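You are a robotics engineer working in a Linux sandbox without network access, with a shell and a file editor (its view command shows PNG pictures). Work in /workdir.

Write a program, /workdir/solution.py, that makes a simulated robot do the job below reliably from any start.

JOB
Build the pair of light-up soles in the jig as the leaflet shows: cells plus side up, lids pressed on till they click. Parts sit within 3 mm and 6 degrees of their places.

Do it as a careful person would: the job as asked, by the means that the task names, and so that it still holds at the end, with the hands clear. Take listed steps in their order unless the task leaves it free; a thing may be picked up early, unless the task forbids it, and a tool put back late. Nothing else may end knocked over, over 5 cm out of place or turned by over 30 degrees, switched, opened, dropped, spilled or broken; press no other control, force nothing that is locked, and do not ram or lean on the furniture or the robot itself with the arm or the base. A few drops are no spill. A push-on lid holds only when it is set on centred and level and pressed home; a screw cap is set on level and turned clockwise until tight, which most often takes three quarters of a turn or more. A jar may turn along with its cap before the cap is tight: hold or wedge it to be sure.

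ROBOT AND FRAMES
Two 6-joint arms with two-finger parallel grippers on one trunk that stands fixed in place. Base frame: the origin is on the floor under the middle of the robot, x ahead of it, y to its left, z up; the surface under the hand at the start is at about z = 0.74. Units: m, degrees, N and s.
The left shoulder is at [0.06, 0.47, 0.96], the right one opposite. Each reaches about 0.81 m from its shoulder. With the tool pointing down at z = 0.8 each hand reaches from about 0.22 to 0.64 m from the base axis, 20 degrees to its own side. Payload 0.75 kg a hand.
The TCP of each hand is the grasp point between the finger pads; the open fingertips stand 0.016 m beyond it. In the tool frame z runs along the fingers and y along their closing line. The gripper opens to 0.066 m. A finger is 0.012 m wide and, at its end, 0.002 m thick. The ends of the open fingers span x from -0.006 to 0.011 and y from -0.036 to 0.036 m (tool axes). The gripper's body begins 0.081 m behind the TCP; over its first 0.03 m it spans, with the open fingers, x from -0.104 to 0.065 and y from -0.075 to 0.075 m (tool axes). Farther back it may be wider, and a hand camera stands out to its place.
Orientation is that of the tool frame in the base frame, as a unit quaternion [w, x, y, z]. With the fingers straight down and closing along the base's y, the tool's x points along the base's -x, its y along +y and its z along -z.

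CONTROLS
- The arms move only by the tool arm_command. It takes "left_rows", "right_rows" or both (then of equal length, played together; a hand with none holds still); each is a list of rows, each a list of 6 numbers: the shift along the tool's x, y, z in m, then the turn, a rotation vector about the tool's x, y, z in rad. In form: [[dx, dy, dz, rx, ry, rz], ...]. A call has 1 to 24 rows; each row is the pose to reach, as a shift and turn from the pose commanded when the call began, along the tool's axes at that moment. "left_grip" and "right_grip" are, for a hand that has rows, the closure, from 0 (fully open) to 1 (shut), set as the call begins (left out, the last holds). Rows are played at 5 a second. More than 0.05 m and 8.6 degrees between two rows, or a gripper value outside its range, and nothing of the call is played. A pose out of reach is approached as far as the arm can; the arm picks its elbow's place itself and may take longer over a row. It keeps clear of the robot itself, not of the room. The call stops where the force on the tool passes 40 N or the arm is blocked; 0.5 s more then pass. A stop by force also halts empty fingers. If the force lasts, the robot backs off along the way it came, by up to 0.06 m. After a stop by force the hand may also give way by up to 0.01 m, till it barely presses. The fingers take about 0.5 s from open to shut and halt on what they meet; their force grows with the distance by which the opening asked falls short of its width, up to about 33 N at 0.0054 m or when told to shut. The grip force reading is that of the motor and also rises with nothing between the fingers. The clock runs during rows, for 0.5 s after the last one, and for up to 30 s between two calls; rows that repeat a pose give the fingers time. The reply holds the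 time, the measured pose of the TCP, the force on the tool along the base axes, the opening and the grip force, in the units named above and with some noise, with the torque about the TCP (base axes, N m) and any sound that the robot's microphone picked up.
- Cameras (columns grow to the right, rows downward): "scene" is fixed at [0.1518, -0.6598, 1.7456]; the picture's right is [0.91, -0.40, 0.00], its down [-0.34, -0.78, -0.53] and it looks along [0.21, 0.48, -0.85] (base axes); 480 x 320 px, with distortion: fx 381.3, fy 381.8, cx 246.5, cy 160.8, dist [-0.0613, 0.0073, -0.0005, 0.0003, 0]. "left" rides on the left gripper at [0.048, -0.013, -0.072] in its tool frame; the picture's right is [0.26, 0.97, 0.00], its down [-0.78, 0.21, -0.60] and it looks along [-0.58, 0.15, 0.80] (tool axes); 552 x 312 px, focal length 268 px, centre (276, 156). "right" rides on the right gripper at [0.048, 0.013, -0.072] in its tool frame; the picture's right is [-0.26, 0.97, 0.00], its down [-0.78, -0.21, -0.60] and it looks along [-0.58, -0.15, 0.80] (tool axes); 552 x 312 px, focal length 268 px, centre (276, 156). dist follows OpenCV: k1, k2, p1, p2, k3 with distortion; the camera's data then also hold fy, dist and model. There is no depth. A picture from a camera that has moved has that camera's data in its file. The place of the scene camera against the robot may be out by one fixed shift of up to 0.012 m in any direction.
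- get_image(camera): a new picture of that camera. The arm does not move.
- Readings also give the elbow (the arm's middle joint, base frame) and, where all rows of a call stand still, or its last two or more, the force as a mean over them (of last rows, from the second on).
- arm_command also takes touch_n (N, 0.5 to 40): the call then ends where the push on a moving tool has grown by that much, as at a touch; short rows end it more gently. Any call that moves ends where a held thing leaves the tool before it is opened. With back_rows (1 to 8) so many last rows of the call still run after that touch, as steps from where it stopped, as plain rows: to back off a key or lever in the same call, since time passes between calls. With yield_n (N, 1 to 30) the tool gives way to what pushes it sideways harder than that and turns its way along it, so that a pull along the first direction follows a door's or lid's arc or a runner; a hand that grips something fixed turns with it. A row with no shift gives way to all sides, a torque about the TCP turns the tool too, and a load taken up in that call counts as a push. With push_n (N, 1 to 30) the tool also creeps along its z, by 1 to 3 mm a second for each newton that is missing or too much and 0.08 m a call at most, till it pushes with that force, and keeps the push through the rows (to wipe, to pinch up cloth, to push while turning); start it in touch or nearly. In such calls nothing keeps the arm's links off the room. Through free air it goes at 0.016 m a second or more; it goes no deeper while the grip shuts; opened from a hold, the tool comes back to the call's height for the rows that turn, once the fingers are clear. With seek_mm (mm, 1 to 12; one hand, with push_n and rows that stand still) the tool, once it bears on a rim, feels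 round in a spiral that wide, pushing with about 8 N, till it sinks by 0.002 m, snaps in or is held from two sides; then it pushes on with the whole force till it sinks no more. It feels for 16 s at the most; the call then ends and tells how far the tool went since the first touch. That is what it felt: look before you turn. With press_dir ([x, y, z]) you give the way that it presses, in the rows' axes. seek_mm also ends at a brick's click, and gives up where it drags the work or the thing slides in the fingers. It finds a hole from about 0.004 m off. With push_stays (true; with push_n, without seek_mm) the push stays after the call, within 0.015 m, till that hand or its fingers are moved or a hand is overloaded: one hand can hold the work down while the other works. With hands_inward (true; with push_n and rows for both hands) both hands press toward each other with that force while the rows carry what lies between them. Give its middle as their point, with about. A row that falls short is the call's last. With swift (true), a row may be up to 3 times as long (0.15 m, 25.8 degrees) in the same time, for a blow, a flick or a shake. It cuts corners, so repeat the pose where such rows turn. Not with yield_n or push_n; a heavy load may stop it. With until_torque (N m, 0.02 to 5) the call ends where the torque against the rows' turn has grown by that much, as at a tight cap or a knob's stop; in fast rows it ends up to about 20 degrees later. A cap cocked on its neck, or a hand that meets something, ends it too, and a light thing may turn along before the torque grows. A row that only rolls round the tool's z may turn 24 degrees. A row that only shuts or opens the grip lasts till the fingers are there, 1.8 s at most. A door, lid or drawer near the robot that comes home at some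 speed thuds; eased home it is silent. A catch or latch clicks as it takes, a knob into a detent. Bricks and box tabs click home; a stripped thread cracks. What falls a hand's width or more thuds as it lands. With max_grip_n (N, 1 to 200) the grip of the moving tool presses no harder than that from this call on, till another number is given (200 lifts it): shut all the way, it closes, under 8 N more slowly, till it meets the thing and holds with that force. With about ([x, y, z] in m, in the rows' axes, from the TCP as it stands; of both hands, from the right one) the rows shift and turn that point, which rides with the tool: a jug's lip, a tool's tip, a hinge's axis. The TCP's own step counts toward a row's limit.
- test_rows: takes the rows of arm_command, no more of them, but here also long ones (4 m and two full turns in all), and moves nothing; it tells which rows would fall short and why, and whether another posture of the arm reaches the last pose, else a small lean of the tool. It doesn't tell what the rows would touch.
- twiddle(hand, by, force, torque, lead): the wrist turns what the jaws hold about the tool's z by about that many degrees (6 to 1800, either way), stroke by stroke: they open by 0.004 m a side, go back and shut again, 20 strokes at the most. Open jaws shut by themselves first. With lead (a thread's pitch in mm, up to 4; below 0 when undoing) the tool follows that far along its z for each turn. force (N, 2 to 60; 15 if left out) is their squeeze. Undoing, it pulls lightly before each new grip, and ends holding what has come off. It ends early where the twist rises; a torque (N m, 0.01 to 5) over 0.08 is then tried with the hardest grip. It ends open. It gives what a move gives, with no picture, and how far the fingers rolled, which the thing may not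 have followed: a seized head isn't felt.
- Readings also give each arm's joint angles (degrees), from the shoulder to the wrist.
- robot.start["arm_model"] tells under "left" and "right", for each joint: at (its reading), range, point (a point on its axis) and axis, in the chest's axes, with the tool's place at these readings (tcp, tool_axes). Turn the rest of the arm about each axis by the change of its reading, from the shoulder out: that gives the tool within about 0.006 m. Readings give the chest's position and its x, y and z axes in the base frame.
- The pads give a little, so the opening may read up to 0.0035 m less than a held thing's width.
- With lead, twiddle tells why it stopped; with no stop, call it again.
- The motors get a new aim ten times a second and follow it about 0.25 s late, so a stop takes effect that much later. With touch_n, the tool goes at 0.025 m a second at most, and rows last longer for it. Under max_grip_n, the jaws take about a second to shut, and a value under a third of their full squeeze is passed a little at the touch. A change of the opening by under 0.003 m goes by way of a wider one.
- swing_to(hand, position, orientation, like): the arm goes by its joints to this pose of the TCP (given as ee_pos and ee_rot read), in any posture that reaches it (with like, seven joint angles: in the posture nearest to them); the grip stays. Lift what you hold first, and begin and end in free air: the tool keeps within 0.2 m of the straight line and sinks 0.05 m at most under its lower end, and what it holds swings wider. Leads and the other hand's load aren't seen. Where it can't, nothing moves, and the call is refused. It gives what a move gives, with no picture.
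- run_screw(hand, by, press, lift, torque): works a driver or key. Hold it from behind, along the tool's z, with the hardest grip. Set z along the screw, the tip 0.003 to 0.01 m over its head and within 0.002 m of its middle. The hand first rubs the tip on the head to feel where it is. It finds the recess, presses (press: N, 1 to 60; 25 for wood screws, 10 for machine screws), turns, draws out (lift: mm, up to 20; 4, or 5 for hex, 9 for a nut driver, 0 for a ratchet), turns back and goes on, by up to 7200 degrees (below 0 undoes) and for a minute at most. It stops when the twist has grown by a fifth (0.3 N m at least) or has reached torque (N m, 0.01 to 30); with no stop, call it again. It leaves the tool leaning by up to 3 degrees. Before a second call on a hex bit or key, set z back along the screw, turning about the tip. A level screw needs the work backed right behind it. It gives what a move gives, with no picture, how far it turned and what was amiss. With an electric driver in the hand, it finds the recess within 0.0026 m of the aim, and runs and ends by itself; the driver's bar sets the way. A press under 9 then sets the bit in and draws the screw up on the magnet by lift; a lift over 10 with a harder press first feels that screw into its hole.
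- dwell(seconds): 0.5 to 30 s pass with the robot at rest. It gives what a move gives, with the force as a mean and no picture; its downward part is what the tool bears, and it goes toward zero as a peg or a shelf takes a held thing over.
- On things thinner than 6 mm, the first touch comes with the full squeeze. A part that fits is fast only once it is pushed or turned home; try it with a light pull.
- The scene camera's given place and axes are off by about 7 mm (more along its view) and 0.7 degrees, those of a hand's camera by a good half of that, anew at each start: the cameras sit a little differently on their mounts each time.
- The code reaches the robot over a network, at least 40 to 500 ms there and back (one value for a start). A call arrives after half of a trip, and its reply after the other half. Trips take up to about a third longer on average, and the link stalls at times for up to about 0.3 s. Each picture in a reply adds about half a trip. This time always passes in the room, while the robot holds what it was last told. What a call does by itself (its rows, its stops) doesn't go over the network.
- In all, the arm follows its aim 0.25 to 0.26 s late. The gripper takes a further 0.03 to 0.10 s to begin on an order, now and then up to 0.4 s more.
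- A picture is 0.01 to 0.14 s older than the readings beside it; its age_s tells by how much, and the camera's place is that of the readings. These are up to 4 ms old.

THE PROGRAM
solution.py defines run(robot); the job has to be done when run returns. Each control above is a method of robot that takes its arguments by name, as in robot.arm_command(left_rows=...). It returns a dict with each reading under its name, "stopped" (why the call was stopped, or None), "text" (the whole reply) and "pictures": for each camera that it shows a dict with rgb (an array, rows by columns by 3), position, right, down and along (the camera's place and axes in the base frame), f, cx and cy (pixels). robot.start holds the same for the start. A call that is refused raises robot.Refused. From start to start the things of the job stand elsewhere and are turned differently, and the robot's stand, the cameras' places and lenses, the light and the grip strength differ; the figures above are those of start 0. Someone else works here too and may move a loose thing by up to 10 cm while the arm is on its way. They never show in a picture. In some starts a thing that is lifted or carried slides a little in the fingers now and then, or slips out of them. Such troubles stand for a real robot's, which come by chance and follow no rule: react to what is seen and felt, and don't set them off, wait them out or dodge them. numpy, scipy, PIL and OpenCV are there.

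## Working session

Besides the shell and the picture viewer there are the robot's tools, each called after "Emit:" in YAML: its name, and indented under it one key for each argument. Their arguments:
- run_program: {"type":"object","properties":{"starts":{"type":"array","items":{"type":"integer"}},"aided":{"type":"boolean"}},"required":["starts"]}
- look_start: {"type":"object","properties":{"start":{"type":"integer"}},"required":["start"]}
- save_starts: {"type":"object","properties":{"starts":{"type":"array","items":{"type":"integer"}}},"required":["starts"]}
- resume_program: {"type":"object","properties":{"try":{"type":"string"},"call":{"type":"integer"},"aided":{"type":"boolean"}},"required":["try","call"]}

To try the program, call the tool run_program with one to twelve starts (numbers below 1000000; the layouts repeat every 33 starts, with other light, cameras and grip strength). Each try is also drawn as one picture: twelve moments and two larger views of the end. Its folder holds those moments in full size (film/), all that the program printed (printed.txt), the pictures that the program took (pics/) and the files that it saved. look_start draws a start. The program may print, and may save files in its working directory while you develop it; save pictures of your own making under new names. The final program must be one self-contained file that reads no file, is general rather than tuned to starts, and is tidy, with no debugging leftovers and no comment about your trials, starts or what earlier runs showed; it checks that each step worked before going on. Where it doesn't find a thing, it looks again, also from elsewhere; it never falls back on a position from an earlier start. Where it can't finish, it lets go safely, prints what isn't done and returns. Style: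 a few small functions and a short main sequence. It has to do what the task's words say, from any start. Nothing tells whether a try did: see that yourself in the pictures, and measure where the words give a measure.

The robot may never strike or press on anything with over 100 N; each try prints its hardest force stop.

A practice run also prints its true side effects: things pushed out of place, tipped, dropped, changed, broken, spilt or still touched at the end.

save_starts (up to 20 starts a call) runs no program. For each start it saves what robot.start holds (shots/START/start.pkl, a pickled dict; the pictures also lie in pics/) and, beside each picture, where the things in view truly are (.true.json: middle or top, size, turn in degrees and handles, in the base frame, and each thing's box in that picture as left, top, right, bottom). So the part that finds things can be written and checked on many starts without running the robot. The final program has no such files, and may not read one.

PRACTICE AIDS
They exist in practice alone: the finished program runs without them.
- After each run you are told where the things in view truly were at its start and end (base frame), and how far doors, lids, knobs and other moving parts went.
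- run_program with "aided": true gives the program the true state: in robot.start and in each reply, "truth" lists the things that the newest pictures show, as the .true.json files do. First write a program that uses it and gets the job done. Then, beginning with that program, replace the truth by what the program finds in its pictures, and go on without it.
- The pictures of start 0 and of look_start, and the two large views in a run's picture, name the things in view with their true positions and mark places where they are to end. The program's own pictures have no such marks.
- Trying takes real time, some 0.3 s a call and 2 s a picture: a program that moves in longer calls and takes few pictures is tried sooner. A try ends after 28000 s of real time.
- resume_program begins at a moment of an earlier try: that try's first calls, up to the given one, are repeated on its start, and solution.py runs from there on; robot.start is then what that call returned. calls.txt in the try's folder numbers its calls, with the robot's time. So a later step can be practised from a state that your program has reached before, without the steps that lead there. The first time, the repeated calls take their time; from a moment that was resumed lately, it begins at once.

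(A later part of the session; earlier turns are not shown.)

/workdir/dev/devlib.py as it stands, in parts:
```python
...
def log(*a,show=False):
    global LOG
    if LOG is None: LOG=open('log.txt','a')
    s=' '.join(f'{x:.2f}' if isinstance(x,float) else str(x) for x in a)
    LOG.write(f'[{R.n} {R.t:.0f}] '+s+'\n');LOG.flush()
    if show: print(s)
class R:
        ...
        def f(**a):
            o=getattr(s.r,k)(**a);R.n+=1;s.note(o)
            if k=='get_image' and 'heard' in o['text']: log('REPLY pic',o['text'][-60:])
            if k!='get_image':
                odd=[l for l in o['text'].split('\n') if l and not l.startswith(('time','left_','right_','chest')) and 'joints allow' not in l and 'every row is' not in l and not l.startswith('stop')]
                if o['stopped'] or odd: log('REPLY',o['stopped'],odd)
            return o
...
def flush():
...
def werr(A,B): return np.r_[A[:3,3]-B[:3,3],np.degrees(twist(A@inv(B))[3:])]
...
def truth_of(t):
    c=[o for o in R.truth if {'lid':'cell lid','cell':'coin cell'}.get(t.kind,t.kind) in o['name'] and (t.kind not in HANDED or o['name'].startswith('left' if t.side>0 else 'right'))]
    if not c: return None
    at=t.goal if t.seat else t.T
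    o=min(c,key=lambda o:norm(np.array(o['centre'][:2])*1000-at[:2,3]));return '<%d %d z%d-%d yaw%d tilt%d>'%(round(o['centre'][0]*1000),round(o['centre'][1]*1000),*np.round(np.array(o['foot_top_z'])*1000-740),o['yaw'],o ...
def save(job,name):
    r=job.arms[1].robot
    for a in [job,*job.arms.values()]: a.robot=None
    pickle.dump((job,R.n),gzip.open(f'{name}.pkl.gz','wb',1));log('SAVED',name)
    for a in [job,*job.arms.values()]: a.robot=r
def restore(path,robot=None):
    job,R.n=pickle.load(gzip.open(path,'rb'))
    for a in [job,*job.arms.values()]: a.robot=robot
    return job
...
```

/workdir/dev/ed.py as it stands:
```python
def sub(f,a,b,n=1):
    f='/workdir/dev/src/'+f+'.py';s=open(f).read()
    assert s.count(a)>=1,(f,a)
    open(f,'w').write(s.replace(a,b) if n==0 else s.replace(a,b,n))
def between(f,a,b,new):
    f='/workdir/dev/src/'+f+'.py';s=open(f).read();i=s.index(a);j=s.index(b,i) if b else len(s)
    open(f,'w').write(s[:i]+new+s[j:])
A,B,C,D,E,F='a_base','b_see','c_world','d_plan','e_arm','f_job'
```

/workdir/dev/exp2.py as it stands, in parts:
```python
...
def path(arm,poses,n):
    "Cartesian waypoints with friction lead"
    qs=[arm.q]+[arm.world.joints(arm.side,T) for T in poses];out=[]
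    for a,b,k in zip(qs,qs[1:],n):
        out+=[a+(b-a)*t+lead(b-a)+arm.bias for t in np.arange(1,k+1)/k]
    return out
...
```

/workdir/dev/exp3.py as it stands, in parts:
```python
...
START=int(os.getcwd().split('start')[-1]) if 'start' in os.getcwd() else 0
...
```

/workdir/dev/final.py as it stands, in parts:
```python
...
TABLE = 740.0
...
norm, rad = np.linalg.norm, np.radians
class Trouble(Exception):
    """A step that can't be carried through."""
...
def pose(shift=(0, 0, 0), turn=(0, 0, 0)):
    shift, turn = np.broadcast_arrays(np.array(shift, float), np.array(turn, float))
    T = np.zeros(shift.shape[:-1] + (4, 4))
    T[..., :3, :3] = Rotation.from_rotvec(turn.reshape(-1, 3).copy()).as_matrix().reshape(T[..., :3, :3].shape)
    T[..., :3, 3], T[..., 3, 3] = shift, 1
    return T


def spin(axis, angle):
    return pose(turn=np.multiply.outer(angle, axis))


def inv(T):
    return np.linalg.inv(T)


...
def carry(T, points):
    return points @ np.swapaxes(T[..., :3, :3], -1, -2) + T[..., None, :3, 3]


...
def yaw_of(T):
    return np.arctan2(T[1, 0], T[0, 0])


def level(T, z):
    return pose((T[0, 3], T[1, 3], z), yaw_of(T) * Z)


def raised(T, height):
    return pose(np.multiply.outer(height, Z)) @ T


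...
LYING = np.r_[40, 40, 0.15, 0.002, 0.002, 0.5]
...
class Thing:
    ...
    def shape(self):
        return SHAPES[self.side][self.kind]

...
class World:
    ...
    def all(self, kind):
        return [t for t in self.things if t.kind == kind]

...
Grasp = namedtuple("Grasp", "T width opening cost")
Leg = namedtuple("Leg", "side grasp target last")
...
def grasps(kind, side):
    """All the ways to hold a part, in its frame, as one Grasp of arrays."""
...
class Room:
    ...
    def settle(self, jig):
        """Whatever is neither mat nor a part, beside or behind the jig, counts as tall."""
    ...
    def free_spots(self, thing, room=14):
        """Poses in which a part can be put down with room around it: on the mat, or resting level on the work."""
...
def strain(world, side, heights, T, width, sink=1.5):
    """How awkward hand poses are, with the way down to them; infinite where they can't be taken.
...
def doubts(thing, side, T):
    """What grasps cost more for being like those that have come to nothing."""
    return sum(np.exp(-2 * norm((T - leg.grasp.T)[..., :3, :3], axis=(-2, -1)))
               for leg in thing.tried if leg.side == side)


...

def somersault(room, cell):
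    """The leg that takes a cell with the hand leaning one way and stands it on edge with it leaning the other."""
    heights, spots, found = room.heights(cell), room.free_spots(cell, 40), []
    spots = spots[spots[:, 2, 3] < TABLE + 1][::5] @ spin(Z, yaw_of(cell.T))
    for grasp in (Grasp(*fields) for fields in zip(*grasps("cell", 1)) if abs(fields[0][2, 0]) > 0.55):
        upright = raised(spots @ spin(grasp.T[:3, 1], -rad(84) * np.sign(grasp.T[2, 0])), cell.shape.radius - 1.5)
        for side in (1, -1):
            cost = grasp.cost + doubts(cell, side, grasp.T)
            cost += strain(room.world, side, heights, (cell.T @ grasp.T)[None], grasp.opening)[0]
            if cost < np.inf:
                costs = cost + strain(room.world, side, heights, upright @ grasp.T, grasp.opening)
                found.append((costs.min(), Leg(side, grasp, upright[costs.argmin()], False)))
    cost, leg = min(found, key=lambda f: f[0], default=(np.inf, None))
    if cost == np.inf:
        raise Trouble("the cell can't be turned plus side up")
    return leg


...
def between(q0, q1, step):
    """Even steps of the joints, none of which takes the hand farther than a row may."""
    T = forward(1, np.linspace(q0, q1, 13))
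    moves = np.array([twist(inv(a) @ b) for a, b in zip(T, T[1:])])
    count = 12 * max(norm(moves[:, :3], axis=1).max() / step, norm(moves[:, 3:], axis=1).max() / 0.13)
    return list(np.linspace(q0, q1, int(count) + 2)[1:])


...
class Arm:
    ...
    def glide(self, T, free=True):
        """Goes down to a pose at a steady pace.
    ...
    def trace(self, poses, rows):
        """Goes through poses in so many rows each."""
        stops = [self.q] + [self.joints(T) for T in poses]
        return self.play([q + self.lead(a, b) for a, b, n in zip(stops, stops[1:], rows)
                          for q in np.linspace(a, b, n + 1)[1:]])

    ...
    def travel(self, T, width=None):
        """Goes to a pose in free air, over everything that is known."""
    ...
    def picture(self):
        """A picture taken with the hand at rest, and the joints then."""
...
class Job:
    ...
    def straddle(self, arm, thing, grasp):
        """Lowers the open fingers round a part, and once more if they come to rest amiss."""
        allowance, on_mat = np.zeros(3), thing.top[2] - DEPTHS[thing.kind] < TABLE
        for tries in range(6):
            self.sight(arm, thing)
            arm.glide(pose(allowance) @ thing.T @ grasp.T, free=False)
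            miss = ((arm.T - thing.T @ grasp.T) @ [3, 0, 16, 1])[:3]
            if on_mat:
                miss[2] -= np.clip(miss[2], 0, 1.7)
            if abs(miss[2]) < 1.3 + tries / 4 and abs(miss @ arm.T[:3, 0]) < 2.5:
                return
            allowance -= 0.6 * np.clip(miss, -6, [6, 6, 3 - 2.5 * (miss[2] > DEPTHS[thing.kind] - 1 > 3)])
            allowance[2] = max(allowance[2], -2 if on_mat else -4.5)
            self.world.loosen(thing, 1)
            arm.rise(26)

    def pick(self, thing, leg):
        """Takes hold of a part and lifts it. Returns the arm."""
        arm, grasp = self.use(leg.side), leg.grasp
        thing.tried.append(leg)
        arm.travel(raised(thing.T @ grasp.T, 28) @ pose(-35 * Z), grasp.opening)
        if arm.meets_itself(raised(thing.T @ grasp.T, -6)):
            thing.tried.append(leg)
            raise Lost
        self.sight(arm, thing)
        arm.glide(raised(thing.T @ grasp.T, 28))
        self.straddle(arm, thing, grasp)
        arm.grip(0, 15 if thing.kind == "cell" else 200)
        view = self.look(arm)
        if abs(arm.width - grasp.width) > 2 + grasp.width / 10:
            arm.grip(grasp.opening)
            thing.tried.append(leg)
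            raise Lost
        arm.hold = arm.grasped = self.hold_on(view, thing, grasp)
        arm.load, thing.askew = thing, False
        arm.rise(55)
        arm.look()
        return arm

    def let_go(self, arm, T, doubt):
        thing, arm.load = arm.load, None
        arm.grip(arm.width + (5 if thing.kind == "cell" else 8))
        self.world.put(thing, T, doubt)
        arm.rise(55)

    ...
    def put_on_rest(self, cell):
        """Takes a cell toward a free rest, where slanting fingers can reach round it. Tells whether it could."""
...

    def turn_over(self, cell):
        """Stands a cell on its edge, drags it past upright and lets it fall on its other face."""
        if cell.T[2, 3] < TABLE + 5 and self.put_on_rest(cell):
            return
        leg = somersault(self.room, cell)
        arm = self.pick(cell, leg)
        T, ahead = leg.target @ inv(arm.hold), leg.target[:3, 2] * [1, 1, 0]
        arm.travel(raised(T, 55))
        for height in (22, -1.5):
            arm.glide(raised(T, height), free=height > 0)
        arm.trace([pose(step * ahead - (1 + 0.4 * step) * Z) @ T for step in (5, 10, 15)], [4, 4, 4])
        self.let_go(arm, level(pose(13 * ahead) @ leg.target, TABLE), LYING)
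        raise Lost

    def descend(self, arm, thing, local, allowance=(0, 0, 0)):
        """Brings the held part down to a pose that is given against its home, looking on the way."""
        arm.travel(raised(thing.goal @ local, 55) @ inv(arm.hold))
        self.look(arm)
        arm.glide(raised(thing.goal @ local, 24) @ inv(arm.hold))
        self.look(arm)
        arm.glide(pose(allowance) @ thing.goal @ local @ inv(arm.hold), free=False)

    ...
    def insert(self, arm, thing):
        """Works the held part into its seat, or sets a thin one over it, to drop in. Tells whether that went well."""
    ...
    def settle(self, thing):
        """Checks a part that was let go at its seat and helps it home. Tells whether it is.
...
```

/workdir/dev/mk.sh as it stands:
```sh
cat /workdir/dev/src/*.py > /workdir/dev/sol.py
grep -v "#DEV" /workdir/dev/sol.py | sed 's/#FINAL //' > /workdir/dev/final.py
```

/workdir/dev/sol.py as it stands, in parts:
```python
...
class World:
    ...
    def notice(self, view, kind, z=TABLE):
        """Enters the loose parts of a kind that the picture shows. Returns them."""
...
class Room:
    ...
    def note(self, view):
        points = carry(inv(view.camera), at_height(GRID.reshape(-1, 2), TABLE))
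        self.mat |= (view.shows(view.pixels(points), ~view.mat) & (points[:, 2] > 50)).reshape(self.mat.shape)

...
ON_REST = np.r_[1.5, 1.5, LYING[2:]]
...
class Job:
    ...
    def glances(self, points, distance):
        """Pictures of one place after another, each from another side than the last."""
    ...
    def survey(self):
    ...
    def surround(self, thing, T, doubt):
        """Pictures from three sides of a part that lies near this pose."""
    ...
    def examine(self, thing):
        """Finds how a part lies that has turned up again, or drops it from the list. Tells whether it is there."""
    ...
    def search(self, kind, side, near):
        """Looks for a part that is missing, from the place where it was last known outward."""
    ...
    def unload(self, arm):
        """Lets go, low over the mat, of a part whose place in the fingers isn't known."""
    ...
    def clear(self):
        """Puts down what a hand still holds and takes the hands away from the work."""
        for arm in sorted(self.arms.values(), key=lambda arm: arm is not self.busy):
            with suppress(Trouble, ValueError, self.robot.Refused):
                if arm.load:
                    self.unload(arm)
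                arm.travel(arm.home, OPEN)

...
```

```bash
cd /workdir; cat > dev/e28.py <<'E'
import sys;sys.path.insert(0,'/workdir/dev')
from ed import *
sub(F,'abs(miss[2]) < 1.3 + tries / 4','abs(miss[2]) < 1.3 + np.sqrt(tries) / 2')
sub(F,'if abs(arm.width - grasp.width) > 2 + grasp.width / 10:','if not 0.9 * grasp.width - 2 < arm.width < grasp.width + 3:')
E
python3 dev/e28.py; sh dev/mk.sh; cp -r dev/src dev/src_033; cp dev/final.py dev/final_033.py
cat > dev/e29.py <<'E'
import sys;sys.path.insert(0,'/workdir/dev')
from ed import *
between(D,'def somersault(',None,'''def somersault(room, thing):
    """The leg that takes a part with the hand leaning one way and stands it on edge with it leaning the other."""
    heights, spots, found = room.heights(thing), room.free_spots(thing, 40), []
    spots = spots[spots[:, 2, 3] < TABLE + 1][::5] @ spin(Z, yaw_of(thing.T))
    for grasp in (Grasp(*fields) for fields in zip(*grasps(thing.kind, thing.side)) if abs(fields[0][2, 0]) > 0.55):
        turn = spin(grasp.T[:3, 1], -rad(84) * np.sign(grasp.T[2, 0]))
        upright = raised(spots @ turn, -carry(turn, thing.shape.hull)[:, 2].min() - 1.5)
        for side in (1, -1):
            cost = grasp.cost + doubts(thing, side, grasp.T)
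            cost += strain(room.world, side, heights, (thing.T @ grasp.T)[None], grasp.opening)[0]
            if cost < np.inf:
                costs = cost + strain(room.world, side, heights, upright @ grasp.T, grasp.opening)
                found.append((costs.min(), Leg(side, grasp, upright[costs.argmin()], False)))
    cost, leg = min(found, key=lambda f: f[0], default=(np.inf, None))
    somersault.cost = cost  #DEV
    if cost == np.inf:
        raise Trouble(f"the {thing.kind} can't be turned face up")
    return leg

''')
between(F,'    def turn_over(','    def descend(','''    def turn_over(self, thing):
        """Stands a part on its edge, drags it past upright and lets it fall on its other face."""
        if thing.kind == "cell" and thing.T[2, 3] < TABLE + 5 and self.put_on_rest(thing):
            return
        leg = somersault(self.room, thing)
        log('TURN', thing.kind, leg.side, leg.grasp.width, np.degrees(np.arcsin(leg.grasp.T[2, 0])), leg.target[:3, 3], somersault.cost)  #DEV
        arm = self.pick(thing, leg, gently=True)
        T, ahead = leg.target @ inv(arm.hold), leg.target[:3, 2] * [1, 1, 0]
        steps = max(10, leg.target[2, 3] - TABLE) * np.array([0.5, 1, 1.5])
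        arm.travel(raised(T, 55))
        for height in (22, -1.5):
            arm.glide(raised(T, height), free=height > 0)
        arm.trace([pose(step * ahead - (1 + 0.4 * step) * Z) @ T for step in steps], [4, 4, 4])
        arm.picture(); log('DRAGGED', werr(arm.T, T), truth_of(thing))  #DEV
        self.let_go(arm, level(pose(1.3 * steps[1] * ahead) @ leg.target, TABLE), LYING)
        raise Lost

''')
sub(F,'def pick(self, thing, leg):','def pick(self, thing, leg, gently=False):')
sub(F,'15 if thing.kind == "cell" else 200','15 if gently or thing.kind == "cell" else 200')
E
tail -5 dev/src/d_plan.py | cat -A | cut -c1-50; python3 dev/e29.py; sh dev/mk.sh; cat > dev/t23.py <<'E'
import sys,glob,re;sys.path.insert(0,'/workdir/dev')
from devlib import *
for d in sorted(glob.glob('runs/032_start*'))[int(sys.argv[1])::2][:3]:
    job=restore(d+'/midsole-1.pkl.gz');job.room.settle(job.jig);out=[];t0=time.process_time()
    for k in('ball cushion','toe cushion','shank','heel light','lid'):
        for t in job.world.all(k):
            try: leg=somersault(job.room,t);out.append('%s %.0f/w%.0f/l%.0f'%(k[:4],somersault.cost,leg.grasp.width,np.degrees(np.arcsin(leg.grasp.T[2,0]))))
            except Trouble: out.append(k[:4]+' NO(%.0f,%.0f)'%tuple(t.T[:2,3]))
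    print(d[-3:],', '.join(out),'%.0f s'%(time.process_time()-t0))
E
python3 dev/t23.py 0 & python3 dev/t23.py 1; wait
```

```text
                found.append((costs.min(), Leg(sid
    cost, leg = min(found, key=lambda f: f[0], def
    if cost == np.inf:$
        raise Trouble("the cell can't be turned pl
    return leg$
134 ball 5/w26/l-36, ball 5/w52/l-39, toe  2/w30/l36, toe  2/w49/l36, shan 2/w40/l36, shan 2/w40/l36, heel 2/w37/l36, heel 2/w31/l36, lid 2/w25/l36, lid 2/w25/l36 8 s
138 ball 5/w26/l-36, ball 2/w52/l36, toe  2/w30/l36, toe  2/w30/l36, shan 2/w40/l36, shan 2/w16/l36, heel 2/w37/l36, heel 2/w31/l36, lid 2/w25/l36, lid 2/w25/l36 7 s
141 ball 2/w52/l36, ball 2/w26/l36, toe  4/w49/l-39, toe  2/w49/l36, shan 2/w16/l36, shan 2/w16/l36, heel 2/w31/l36, heel 2/w31/l36, lid 2/w25/l36, lid 2/w25/l36 7 s
136 ball 2/w52/l36, ball 5/w26/l-36, toe  2/w49/l36, toe  2/w30/l36, shan 2/w16/l36, shan 4/w16/l-39, heel 2/w31/l36, heel 2/w31/l36, lid 2/w25/l36, lid 2/w25/l36 9 s
139 ball 2/w52/l36, ball 2/w52/l36, toe  2/w49/l36, toe  2/w49/l36, shan 2/w40/l36, shan 2/w16/l36, heel 2/w37/l36, heel 2/w31/l36, lid 2/w25/l36, lid 2/w25/l36 10 s
142 ball 2/w52/l36, ball 2/w52/l36, toe  2/w30/l36, toe  2/w30/l36, shan 2/w40/l36, shan 2/w40/l36, heel 2/w31/l36, heel 2/w31/l36, lid 2/w25/l36, lid 2/w25/l36 7 s
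```

```bash
cd /workdir; cat > dev/exp7.py <<'E'
from exp3 import *
def record(job,t):
    views=job.surround(t,t.T,np.r_[3,3,ON_REST[2:]])+list(job.glances([t.top],140))
    note('face',t.kind,t.side,t.T,[(v.n,v.camera,v.arm.mount,v.arm.width) for v in views],t.askew,truth_of(t));log('FACE',t.kind,t.side,t.askew,t.T[:3,3],np.degrees(np.arccos(t.T[2,2])),truth_of(t))
def flips(robot):
    job=Job(R(robot));job.survey();save(job,'survey');job.room.settle(job.jig)
    for kind in ('shank','lid','toe cushion','heel light','ball cushion'):
        try:
            t=job.world.all(kind)[START%2]
            for i in range(2):
                for _ in range(3):
                    if job.examine(t): break
                    known=set(job.world.all(kind));job.search(kind,t.side,t.T);t=(set(job.world.all(kind))-known).pop()
                record(job,t)
                try: job.turn_over(t)
                except Lost: pass
                if job.busy.load: log('STILL HELD');job.unload(job.busy)
                job.busy.picture();log('FLIPPED',kind,t.T[:2,3],truth_of(t))
                job.world.things.remove(t);known=set(job.world.all(kind))
                for v in job.glances([t.top]*3,280):
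                    new=[x for x in job.world.notice(v,kind) if x not in known]
                    if new: break
                log('FOUND',kind,[(x.side,x.score) for x in new],t.side,truth_of(t))
                if new: t=new[0]
                else: record(job,t);break
        except Exception: log('CRASH',traceback.format_exc()[-300:]);job.clear()
        finally: flush()
    job.clear()
E
cat > solution.py <<'E'
import sys; sys.path.insert(0,'/workdir/dev')
from exp7 import *
def run(robot):
    flips(robot)
E
```

```text
(no output)
```

Emit:
run_program:
  starts: [133,145,147,150]
  aided: true

```text
start 133: the program ran to its end; ended at 1104 s after 653 calls; force stops 0; side effects: none; picture: runs/033_start133/film.png
truly, at the start (base frame, m): left outsole middle [0.41, 0.323, 0.747], turned -90.0 degrees; left midsole middle [0.463, -0.187, 0.749], turned -90.0 degrees; left ball cushion middle [0.511, 0.461, 0.744], turned -90.0 degrees; left toe cushion middle [0.257, -0.081, 0.744], turned -85.0 degrees; shank middle [0.372, 0.441, 0.744], turned 162.0 degrees; heel light middle [0.341, 0.502, 0.748], turned 100.0 degrees; coin cell middle [0.668, 0.472, 0.758], turned -70.0 degrees; right outsole middle [0.425, -0.049, 0.747], turned -93.0 degrees; right midsole middle [0.629, 0.57, 0.749], turned 77.0 degrees; right ball cushion middle [0.365, -0.311, 0.744], turned -150.0 degrees; right toe cushion middle [0.256, 0.055, 0.744], turned 157.0 degrees; shank middle [0.53, -0.297, 0.744], turned -68.0 degrees; heel light middle [0.266, -0.141, 0.748], turned 79.0 degrees; coin cell middle [0.61, -0.288, 0.758], turned -85.0 degrees; cell lid middle [0.267, 0.484, 0.745], turned -72.0 degrees; cell lid middle [0.615, -0.209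, 0.745], turned -169.0 degrees
truly, at the end (base frame, m): left outsole middle [0.41, 0.323, 0.747], turned -90.0 degrees; left midsole middle [0.463, -0.187, 0.749], turned -90.0 degrees; left ball cushion middle [0.511, 0.461, 0.744], turned -90.0 degrees; left toe cushion middle [0.513, -0.437, 0.744], turned 44.0 degrees; shank middle [0.372, 0.441, 0.744], turned 162.0 degrees; heel light middle [0.341, 0.502, 0.748], turned 100.0 degrees; coin cell middle [0.668, 0.472, 0.758], turned -70.0 degrees; right outsole middle [0.425, -0.049, 0.747], turned -93.0 degrees; right midsole middle [0.66, 0.624, 0.749], turned 63.0 degrees; right ball cushion middle [0.43, -0.316, 0.744], turned -156.0 degrees; right toe cushion middle [0.256, 0.055, 0.744], turned 157.0 degrees; shank middle [0.53, -0.297, 0.744], turned -68.0 degrees; heel light middle [0.283, -0.12, 0.748], turned -140.0 degrees; cell lid middle [0.267, 0.484, 0.745], turned -72.0 degrees; cell lid middle [0.48, -0.383, 0.745], turned -116.0 degrees; cell rest middle [0.61, -0.288, 0.748], turned -85.0 degrees

start 145: the program ran to its end; ended at 854 s after 529 calls; force stops 3, the hardest at 64 N; side effects: none; picture: runs/033_start145/film.png
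truly, at the start (base frame, m): left outsole middle [0.565, 0.143, 0.747], turned 107.0 degrees; left midsole middle [0.477, -0.366, 0.749], turned -72.0 degrees; left ball cushion middle [0.397, 0.44, 0.744], turned 81.0 degrees; left toe cushion middle [0.306, -0.461, 0.744], turned 162.0 degrees; heel light middle [0.335, 0.183, 0.748], turned -3.0 degrees; coin cell middle [0.659, 0.343, 0.758], turned -82.0 degrees; right outsole middle [0.491, -0.219, 0.747], turned -94.0 degrees; right midsole middle [0.482, 0.281, 0.749], turned -97.0 degrees; right ball cushion middle [0.297, -0.01, 0.744], turned -40.0 degrees; right toe cushion middle [0.311, 0.327, 0.744], turned 154.0 degrees; shank middle [0.281, -0.21, 0.744], turned 44.0 degrees; heel light middle [0.55, -0.488, 0.748], turned 43.0 degrees; coin cell middle [0.625, -0.449, 0.758], turned -100.0 degrees; cell lid middle [0.683, 0.235, 0.745], turned 169.0 degrees; cell lid middle [0.629, -0.181, 0.745], turned 88.0 degrees
truly, at the end (base frame, m): left outsole middle [0.565, 0.143, 0.747], turned 107.0 degrees; left midsole middle [0.477, -0.366, 0.749], turned -72.0 degrees; left ball cushion middle [0.306, 0.125, 0.744], turned 63.0 degrees; left toe cushion middle [0.614, -0.243, 0.755], turned -43.0 degrees; shank middle [0.562, 0.401, 0.744], turned -9.0 degrees; heel light middle [0.335, 0.183, 0.748], turned -3.0 degrees; right outsole middle [0.491, -0.219, 0.747], turned -94.0 degrees; right midsole middle [0.487, 0.276, 0.749], turned -97.0 degrees; right ball cushion middle [0.297, -0.01, 0.744], turned -40.0 degrees; shank middle [0.331, -0.204, 0.748], turned -150.0 degrees; heel light middle [0.494, -0.467, 0.759], turned -35.0 degrees; coin cell middle [0.625, -0.449, 0.758],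 turned -100.0 degrees; cell lid middle [0.683, 0.235, 0.745], turned 169.0 degrees; cell lid middle [0.3, -0.171, 0.745], turned -13.0 degrees; cell rest middle [0.625, -0.449, 0.748], turned -100.0 degrees; cell rest middle [0.659, 0.343, 0.748], turned -82.0 degrees

start 147: the program ran to its end; ended at 744 s after 450 calls; force stops 0; side effects: none; picture: runs/033_start147/film.png
truly, at the start (base frame, m): left outsole middle [0.491, 0.109, 0.747], turned -88.0 degrees; left midsole middle [0.596, -0.445, 0.749], turned -152.0 degrees; left toe cushion middle [0.602, -0.117, 0.744], turned 90.0 degrees; shank middle [0.27, -0.174, 0.744], turned 66.0 degrees; heel light middle [0.681, 0.257, 0.748], turned 48.0 degrees; coin cell middle [0.441, 0.357, 0.758], turned -81.0 degrees; right outsole middle [0.46, -0.264, 0.747], turned -86.0 degrees; right midsole middle [0.461, 0.219, 0.749], turned -98.0 degrees; right ball cushion middle [0.27, -0.23, 0.744], turned 17.0 degrees; shank middle [0.346, -0.53, 0.744], turned -164.0 degrees; heel light middle [0.245, -0.308, 0.748], turned -1.0 degrees; coin cell middle [0.4, -0.395, 0.758], turned -82.0 degrees; cell lid middle [0.268, 0.26, 0.745], turned -54.0 degrees; cell lid middle [0.423, -0.509, 0.745], turned 115.0 degrees; cell rest middle [0.4, -0.395, 0.748], turned -82.0 degrees; cell rest middle [0.441, 0.357, 0.748], turned -81.0 degrees
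truly, at the end (base frame, m): left outsole middle [0.491, 0.109, 0.747], turned -88.0 degrees; left midsole middle [0.596, -0.445, 0.749], turned -152.0 degrees; left ball cushion middle [0.287, 0.075, 0.744], turned 41.0 degrees; left toe cushion middle [0.645, -0.318, 0.753], turned -125.0 degrees; shank middle [0.27, -0.174, 0.744], turned 66.0 degrees; heel light middle [0.681, 0.257, 0.748], turned 48.0 degrees; right outsole middle [0.46, -0.264, 0.747], turned -86.0 degrees; right midsole middle [0.461, 0.219, 0.749], turned -98.0 degrees; right ball cushion middle [0.589, -0.024, 0.744], turned 121.0 degrees; right toe cushion middle [0.261, 0.169, 0.744], turned 134.0 degrees; shank middle [0.464, -0.444, 0.744], turned 160.0 degrees; heel light middle [0.333, -0.43, 0.756], turned 165.0 degrees; cell lid middle [0.292, -0.345, 0.745], turned 141.0 degrees; cell rest middle [0.4, -0.395, 0.748], turned -82.0 degrees

start 150: the program ran to its end; ended at 875 s after 513 calls; force stops 0; side effects: none; picture: runs/033_start150/film.png
truly, at the start (base frame, m): left outsole middle [0.462, 0.205, 0.747], turned -94.0 degrees; left midsole middle [0.541, -0.28, 0.749], turned -84.0 degrees; left ball cushion middle [0.261, 0.261, 0.744], turned -31.0 degrees; left toe cushion middle [0.245, 0.03, 0.744], turned -26.0 degrees; shank middle [0.28, 0.109, 0.744], turned 19.0 degrees; heel light middle [0.529, 0.427, 0.748], turned 141.0 degrees; coin cell middle [0.618, 0.288, 0.758], turned -108.0 degrees; right outsole middle [0.465, -0.161, 0.747], turned -96.0 degrees; right midsole middle [0.451, 0.339, 0.749], turned -91.0 degrees; right ball cushion middle [0.615, -0.054, 0.744], turned -156.0 degrees; right toe cushion middle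 [0.305, 0.187, 0.744], turned -151.0 degrees; shank middle [0.283, -0.201, 0.744], turned 103.0 degrees; heel light middle [0.355, -0.284, 0.748], turned 168.0 degrees; coin cell middle [0.452, -0.392, 0.758], turned -122.0 degrees; cell lid middle [0.377, 0.454, 0.745], turned -76.0 degrees; cell lid middle [0.275, -0.313, 0.745], turned 96.0 degrees
truly, at the end (base frame, m): left outsole middle [0.462, 0.205, 0.747], turned -94.0 degrees; left midsole middle [0.541, -0.28, 0.749], turned -84.0 degrees; left ball cushion middle [0.261, 0.261, 0.744], turned -31.0 degrees; left toe cushion middle [0.506, -0.468, 0.744], turned -144.0 degrees; shank middle [0.275, -0.132, 0.744], turned 44.0 degrees; heel light middle [0.488, 0.457, 0.748], turned -140.0 degrees; coin cell middle [0.618, 0.288, 0.758], turned -108.0 degrees; right outsole middle [0.465, -0.161, 0.747], turned -96.0 degrees; right midsole middle [0.451, 0.339, 0.749], turned -91.0 degrees; right ball cushion middle [0.547, -0.425, 0.744], turned -105.0 degrees; right toe cushion middle [0.305, 0.187, 0.744], turned -151.0 degrees; heel light middle [0.355, -0.284, 0.748], turned 168.0 degrees; coin cell middle [0.452, -0.392, 0.758], turned -122.0 degrees; cell lid middle [0.632, 0.395, 0.753], turned -55.0 degrees; cell rest middle [0.452, -0.392, 0.748], turned -122.0 degrees; cell rest middle [0.618, 0.288, 0.748], turned -108.0 degrees
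/workdir/dev/exp7.py:4: RuntimeWarning: invalid value encountered in arccos
  note('face',t.kind,t.side,t.T,[(v.n,v.camera,v.arm.mount,v.arm.width) for v in views],t.askew,truth_of(t));log('FACE',t.kind,t.side,t.askew,t.T[:3,3],np.degrees(np.arccos(t.T[2,2])),truth_of(t))
```

```bash
cd /workdir; ls dev | head -100; cat solution.py | head; diff -rq dev/src dev/src_033; ls runs | tail -20
```

```text
__pycache__
ba.py
ba2.py
cams.pkl
ch.py
crop.py
crops.py
ctrl.py
data.py
det.py
det2.py
devlib.py
dr.py
e23.py
e24.py
e25.py
e26.py
e27.py
e28.py
e29.py
ed.py
edge.py
endv.py
err.pkl
err.py
err2.py
err3.py
exp1.py
exp2.py
exp3.py
exp4.py
exp5.py
exp6.py
exp7.py
fake.py
final.py
final_027.py
final_030.py
final_033.py
fing.pkl
fing.py
gz.py
hk.py
init_shapes.py
jigs.pkl
jigs.py
lg.py
lib0.py
mk.sh
mont.py
ov.py
peek.py
ph.py
plus.pkl
rect.py
shapes.py
shapes0.pkl
shdata.py
sheet.py
show.py
sm.py
sol.py
src
src_016
src_018
src_019
src_022
src_023
src_024
src_026
src_027
src_030
src_033
st1.pkl
st2.pkl
stand.pkl
stub.py
t1.py
t10.py
t11.py
t12.py
t13.py
t14.py
t15.py
t16.py
t17.py
t18.py
t19.py
t2.py
t20.py
t21.py
t22.py
t23.py
t3.py
t4.py
t5.py
t6.py
t7.py
t8.py
t9.py
import sys; sys.path.insert(0,'/workdir/dev')
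from exp7 import *
def run(robot):
    flips(robot)
Files dev/src/d_plan.py and dev/src_033/d_plan.py differ
Files dev/src/f_job.py and dev/src_033/f_job.py differ
033_start133
033_start145
033_start147
033_start150
fake1
fake12
fake20
fake21
fake23
fake5
insp_031_ballcushion_000.pkl.gz
insp_031_cell_000.pkl.gz
insp_031_heellight_000.pkl.gz
insp_031_lid_000.pkl.gz
insp_031_midsole_000.pkl.gz
insp_031_outsole_000.pkl.gz
insp_031_shank_000.pkl.gz
insp_031_shank_024.pkl.gz
insp_031_shank_048.pkl.gz
insp_031_toecushion_000.pkl.gz
```

```bash
cd /workdir; mv dev/src dev/src_034flip; cp -r dev/src_033 dev/src; sh dev/mk.sh; cmp dev/final.py dev/final_033.py; awk 'length>120' dev/final.py | wc -l; wc dev/final.py; cp dev/final.py solution.py; grep -n "open(\|import \|print(" solution.py; cat /tmp/f.py 2>/dev/null | head -30; df -h /workdir | tail -1
```

```text
0
 1797 11182 89034 dev/final.py
6:from collections import namedtuple
7:from contextlib import suppress
8:from functools import cache
10:import cv2
11:import numpy as np
12:from scipy.interpolate import CubicSpline
13:from scipy.ndimage import gaussian_filter1d
14:from scipy.spatial import cKDTree
15:from scipy.spatial.transform import Rotation
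836:def footprint(thing, margin=0.0):
859:            self.mat |= footprint(thing, 20)
870:                close = np.where(footprint(thing, 1), np.maximum(close, np.float32(thing.top[2])), close)
882:                ground[footprint(t)] = t.top[2]
885:                ground[footprint(t)] = 2000
1797:        print(f"Not done: {name} ({reason}).")
import sys;sys.path.insert(0,'/workdir/dev')
from fake import *
import final
f=Fake(23,0.004,3);t0=time.time();final.run(f);print('left:',f.score(),f.t,time.time()-t0,[forward(k,f.q[k])[:3,3].round() for k in (1,-1)])
/dev/vda        252G  5.2G   77G   7% /
```

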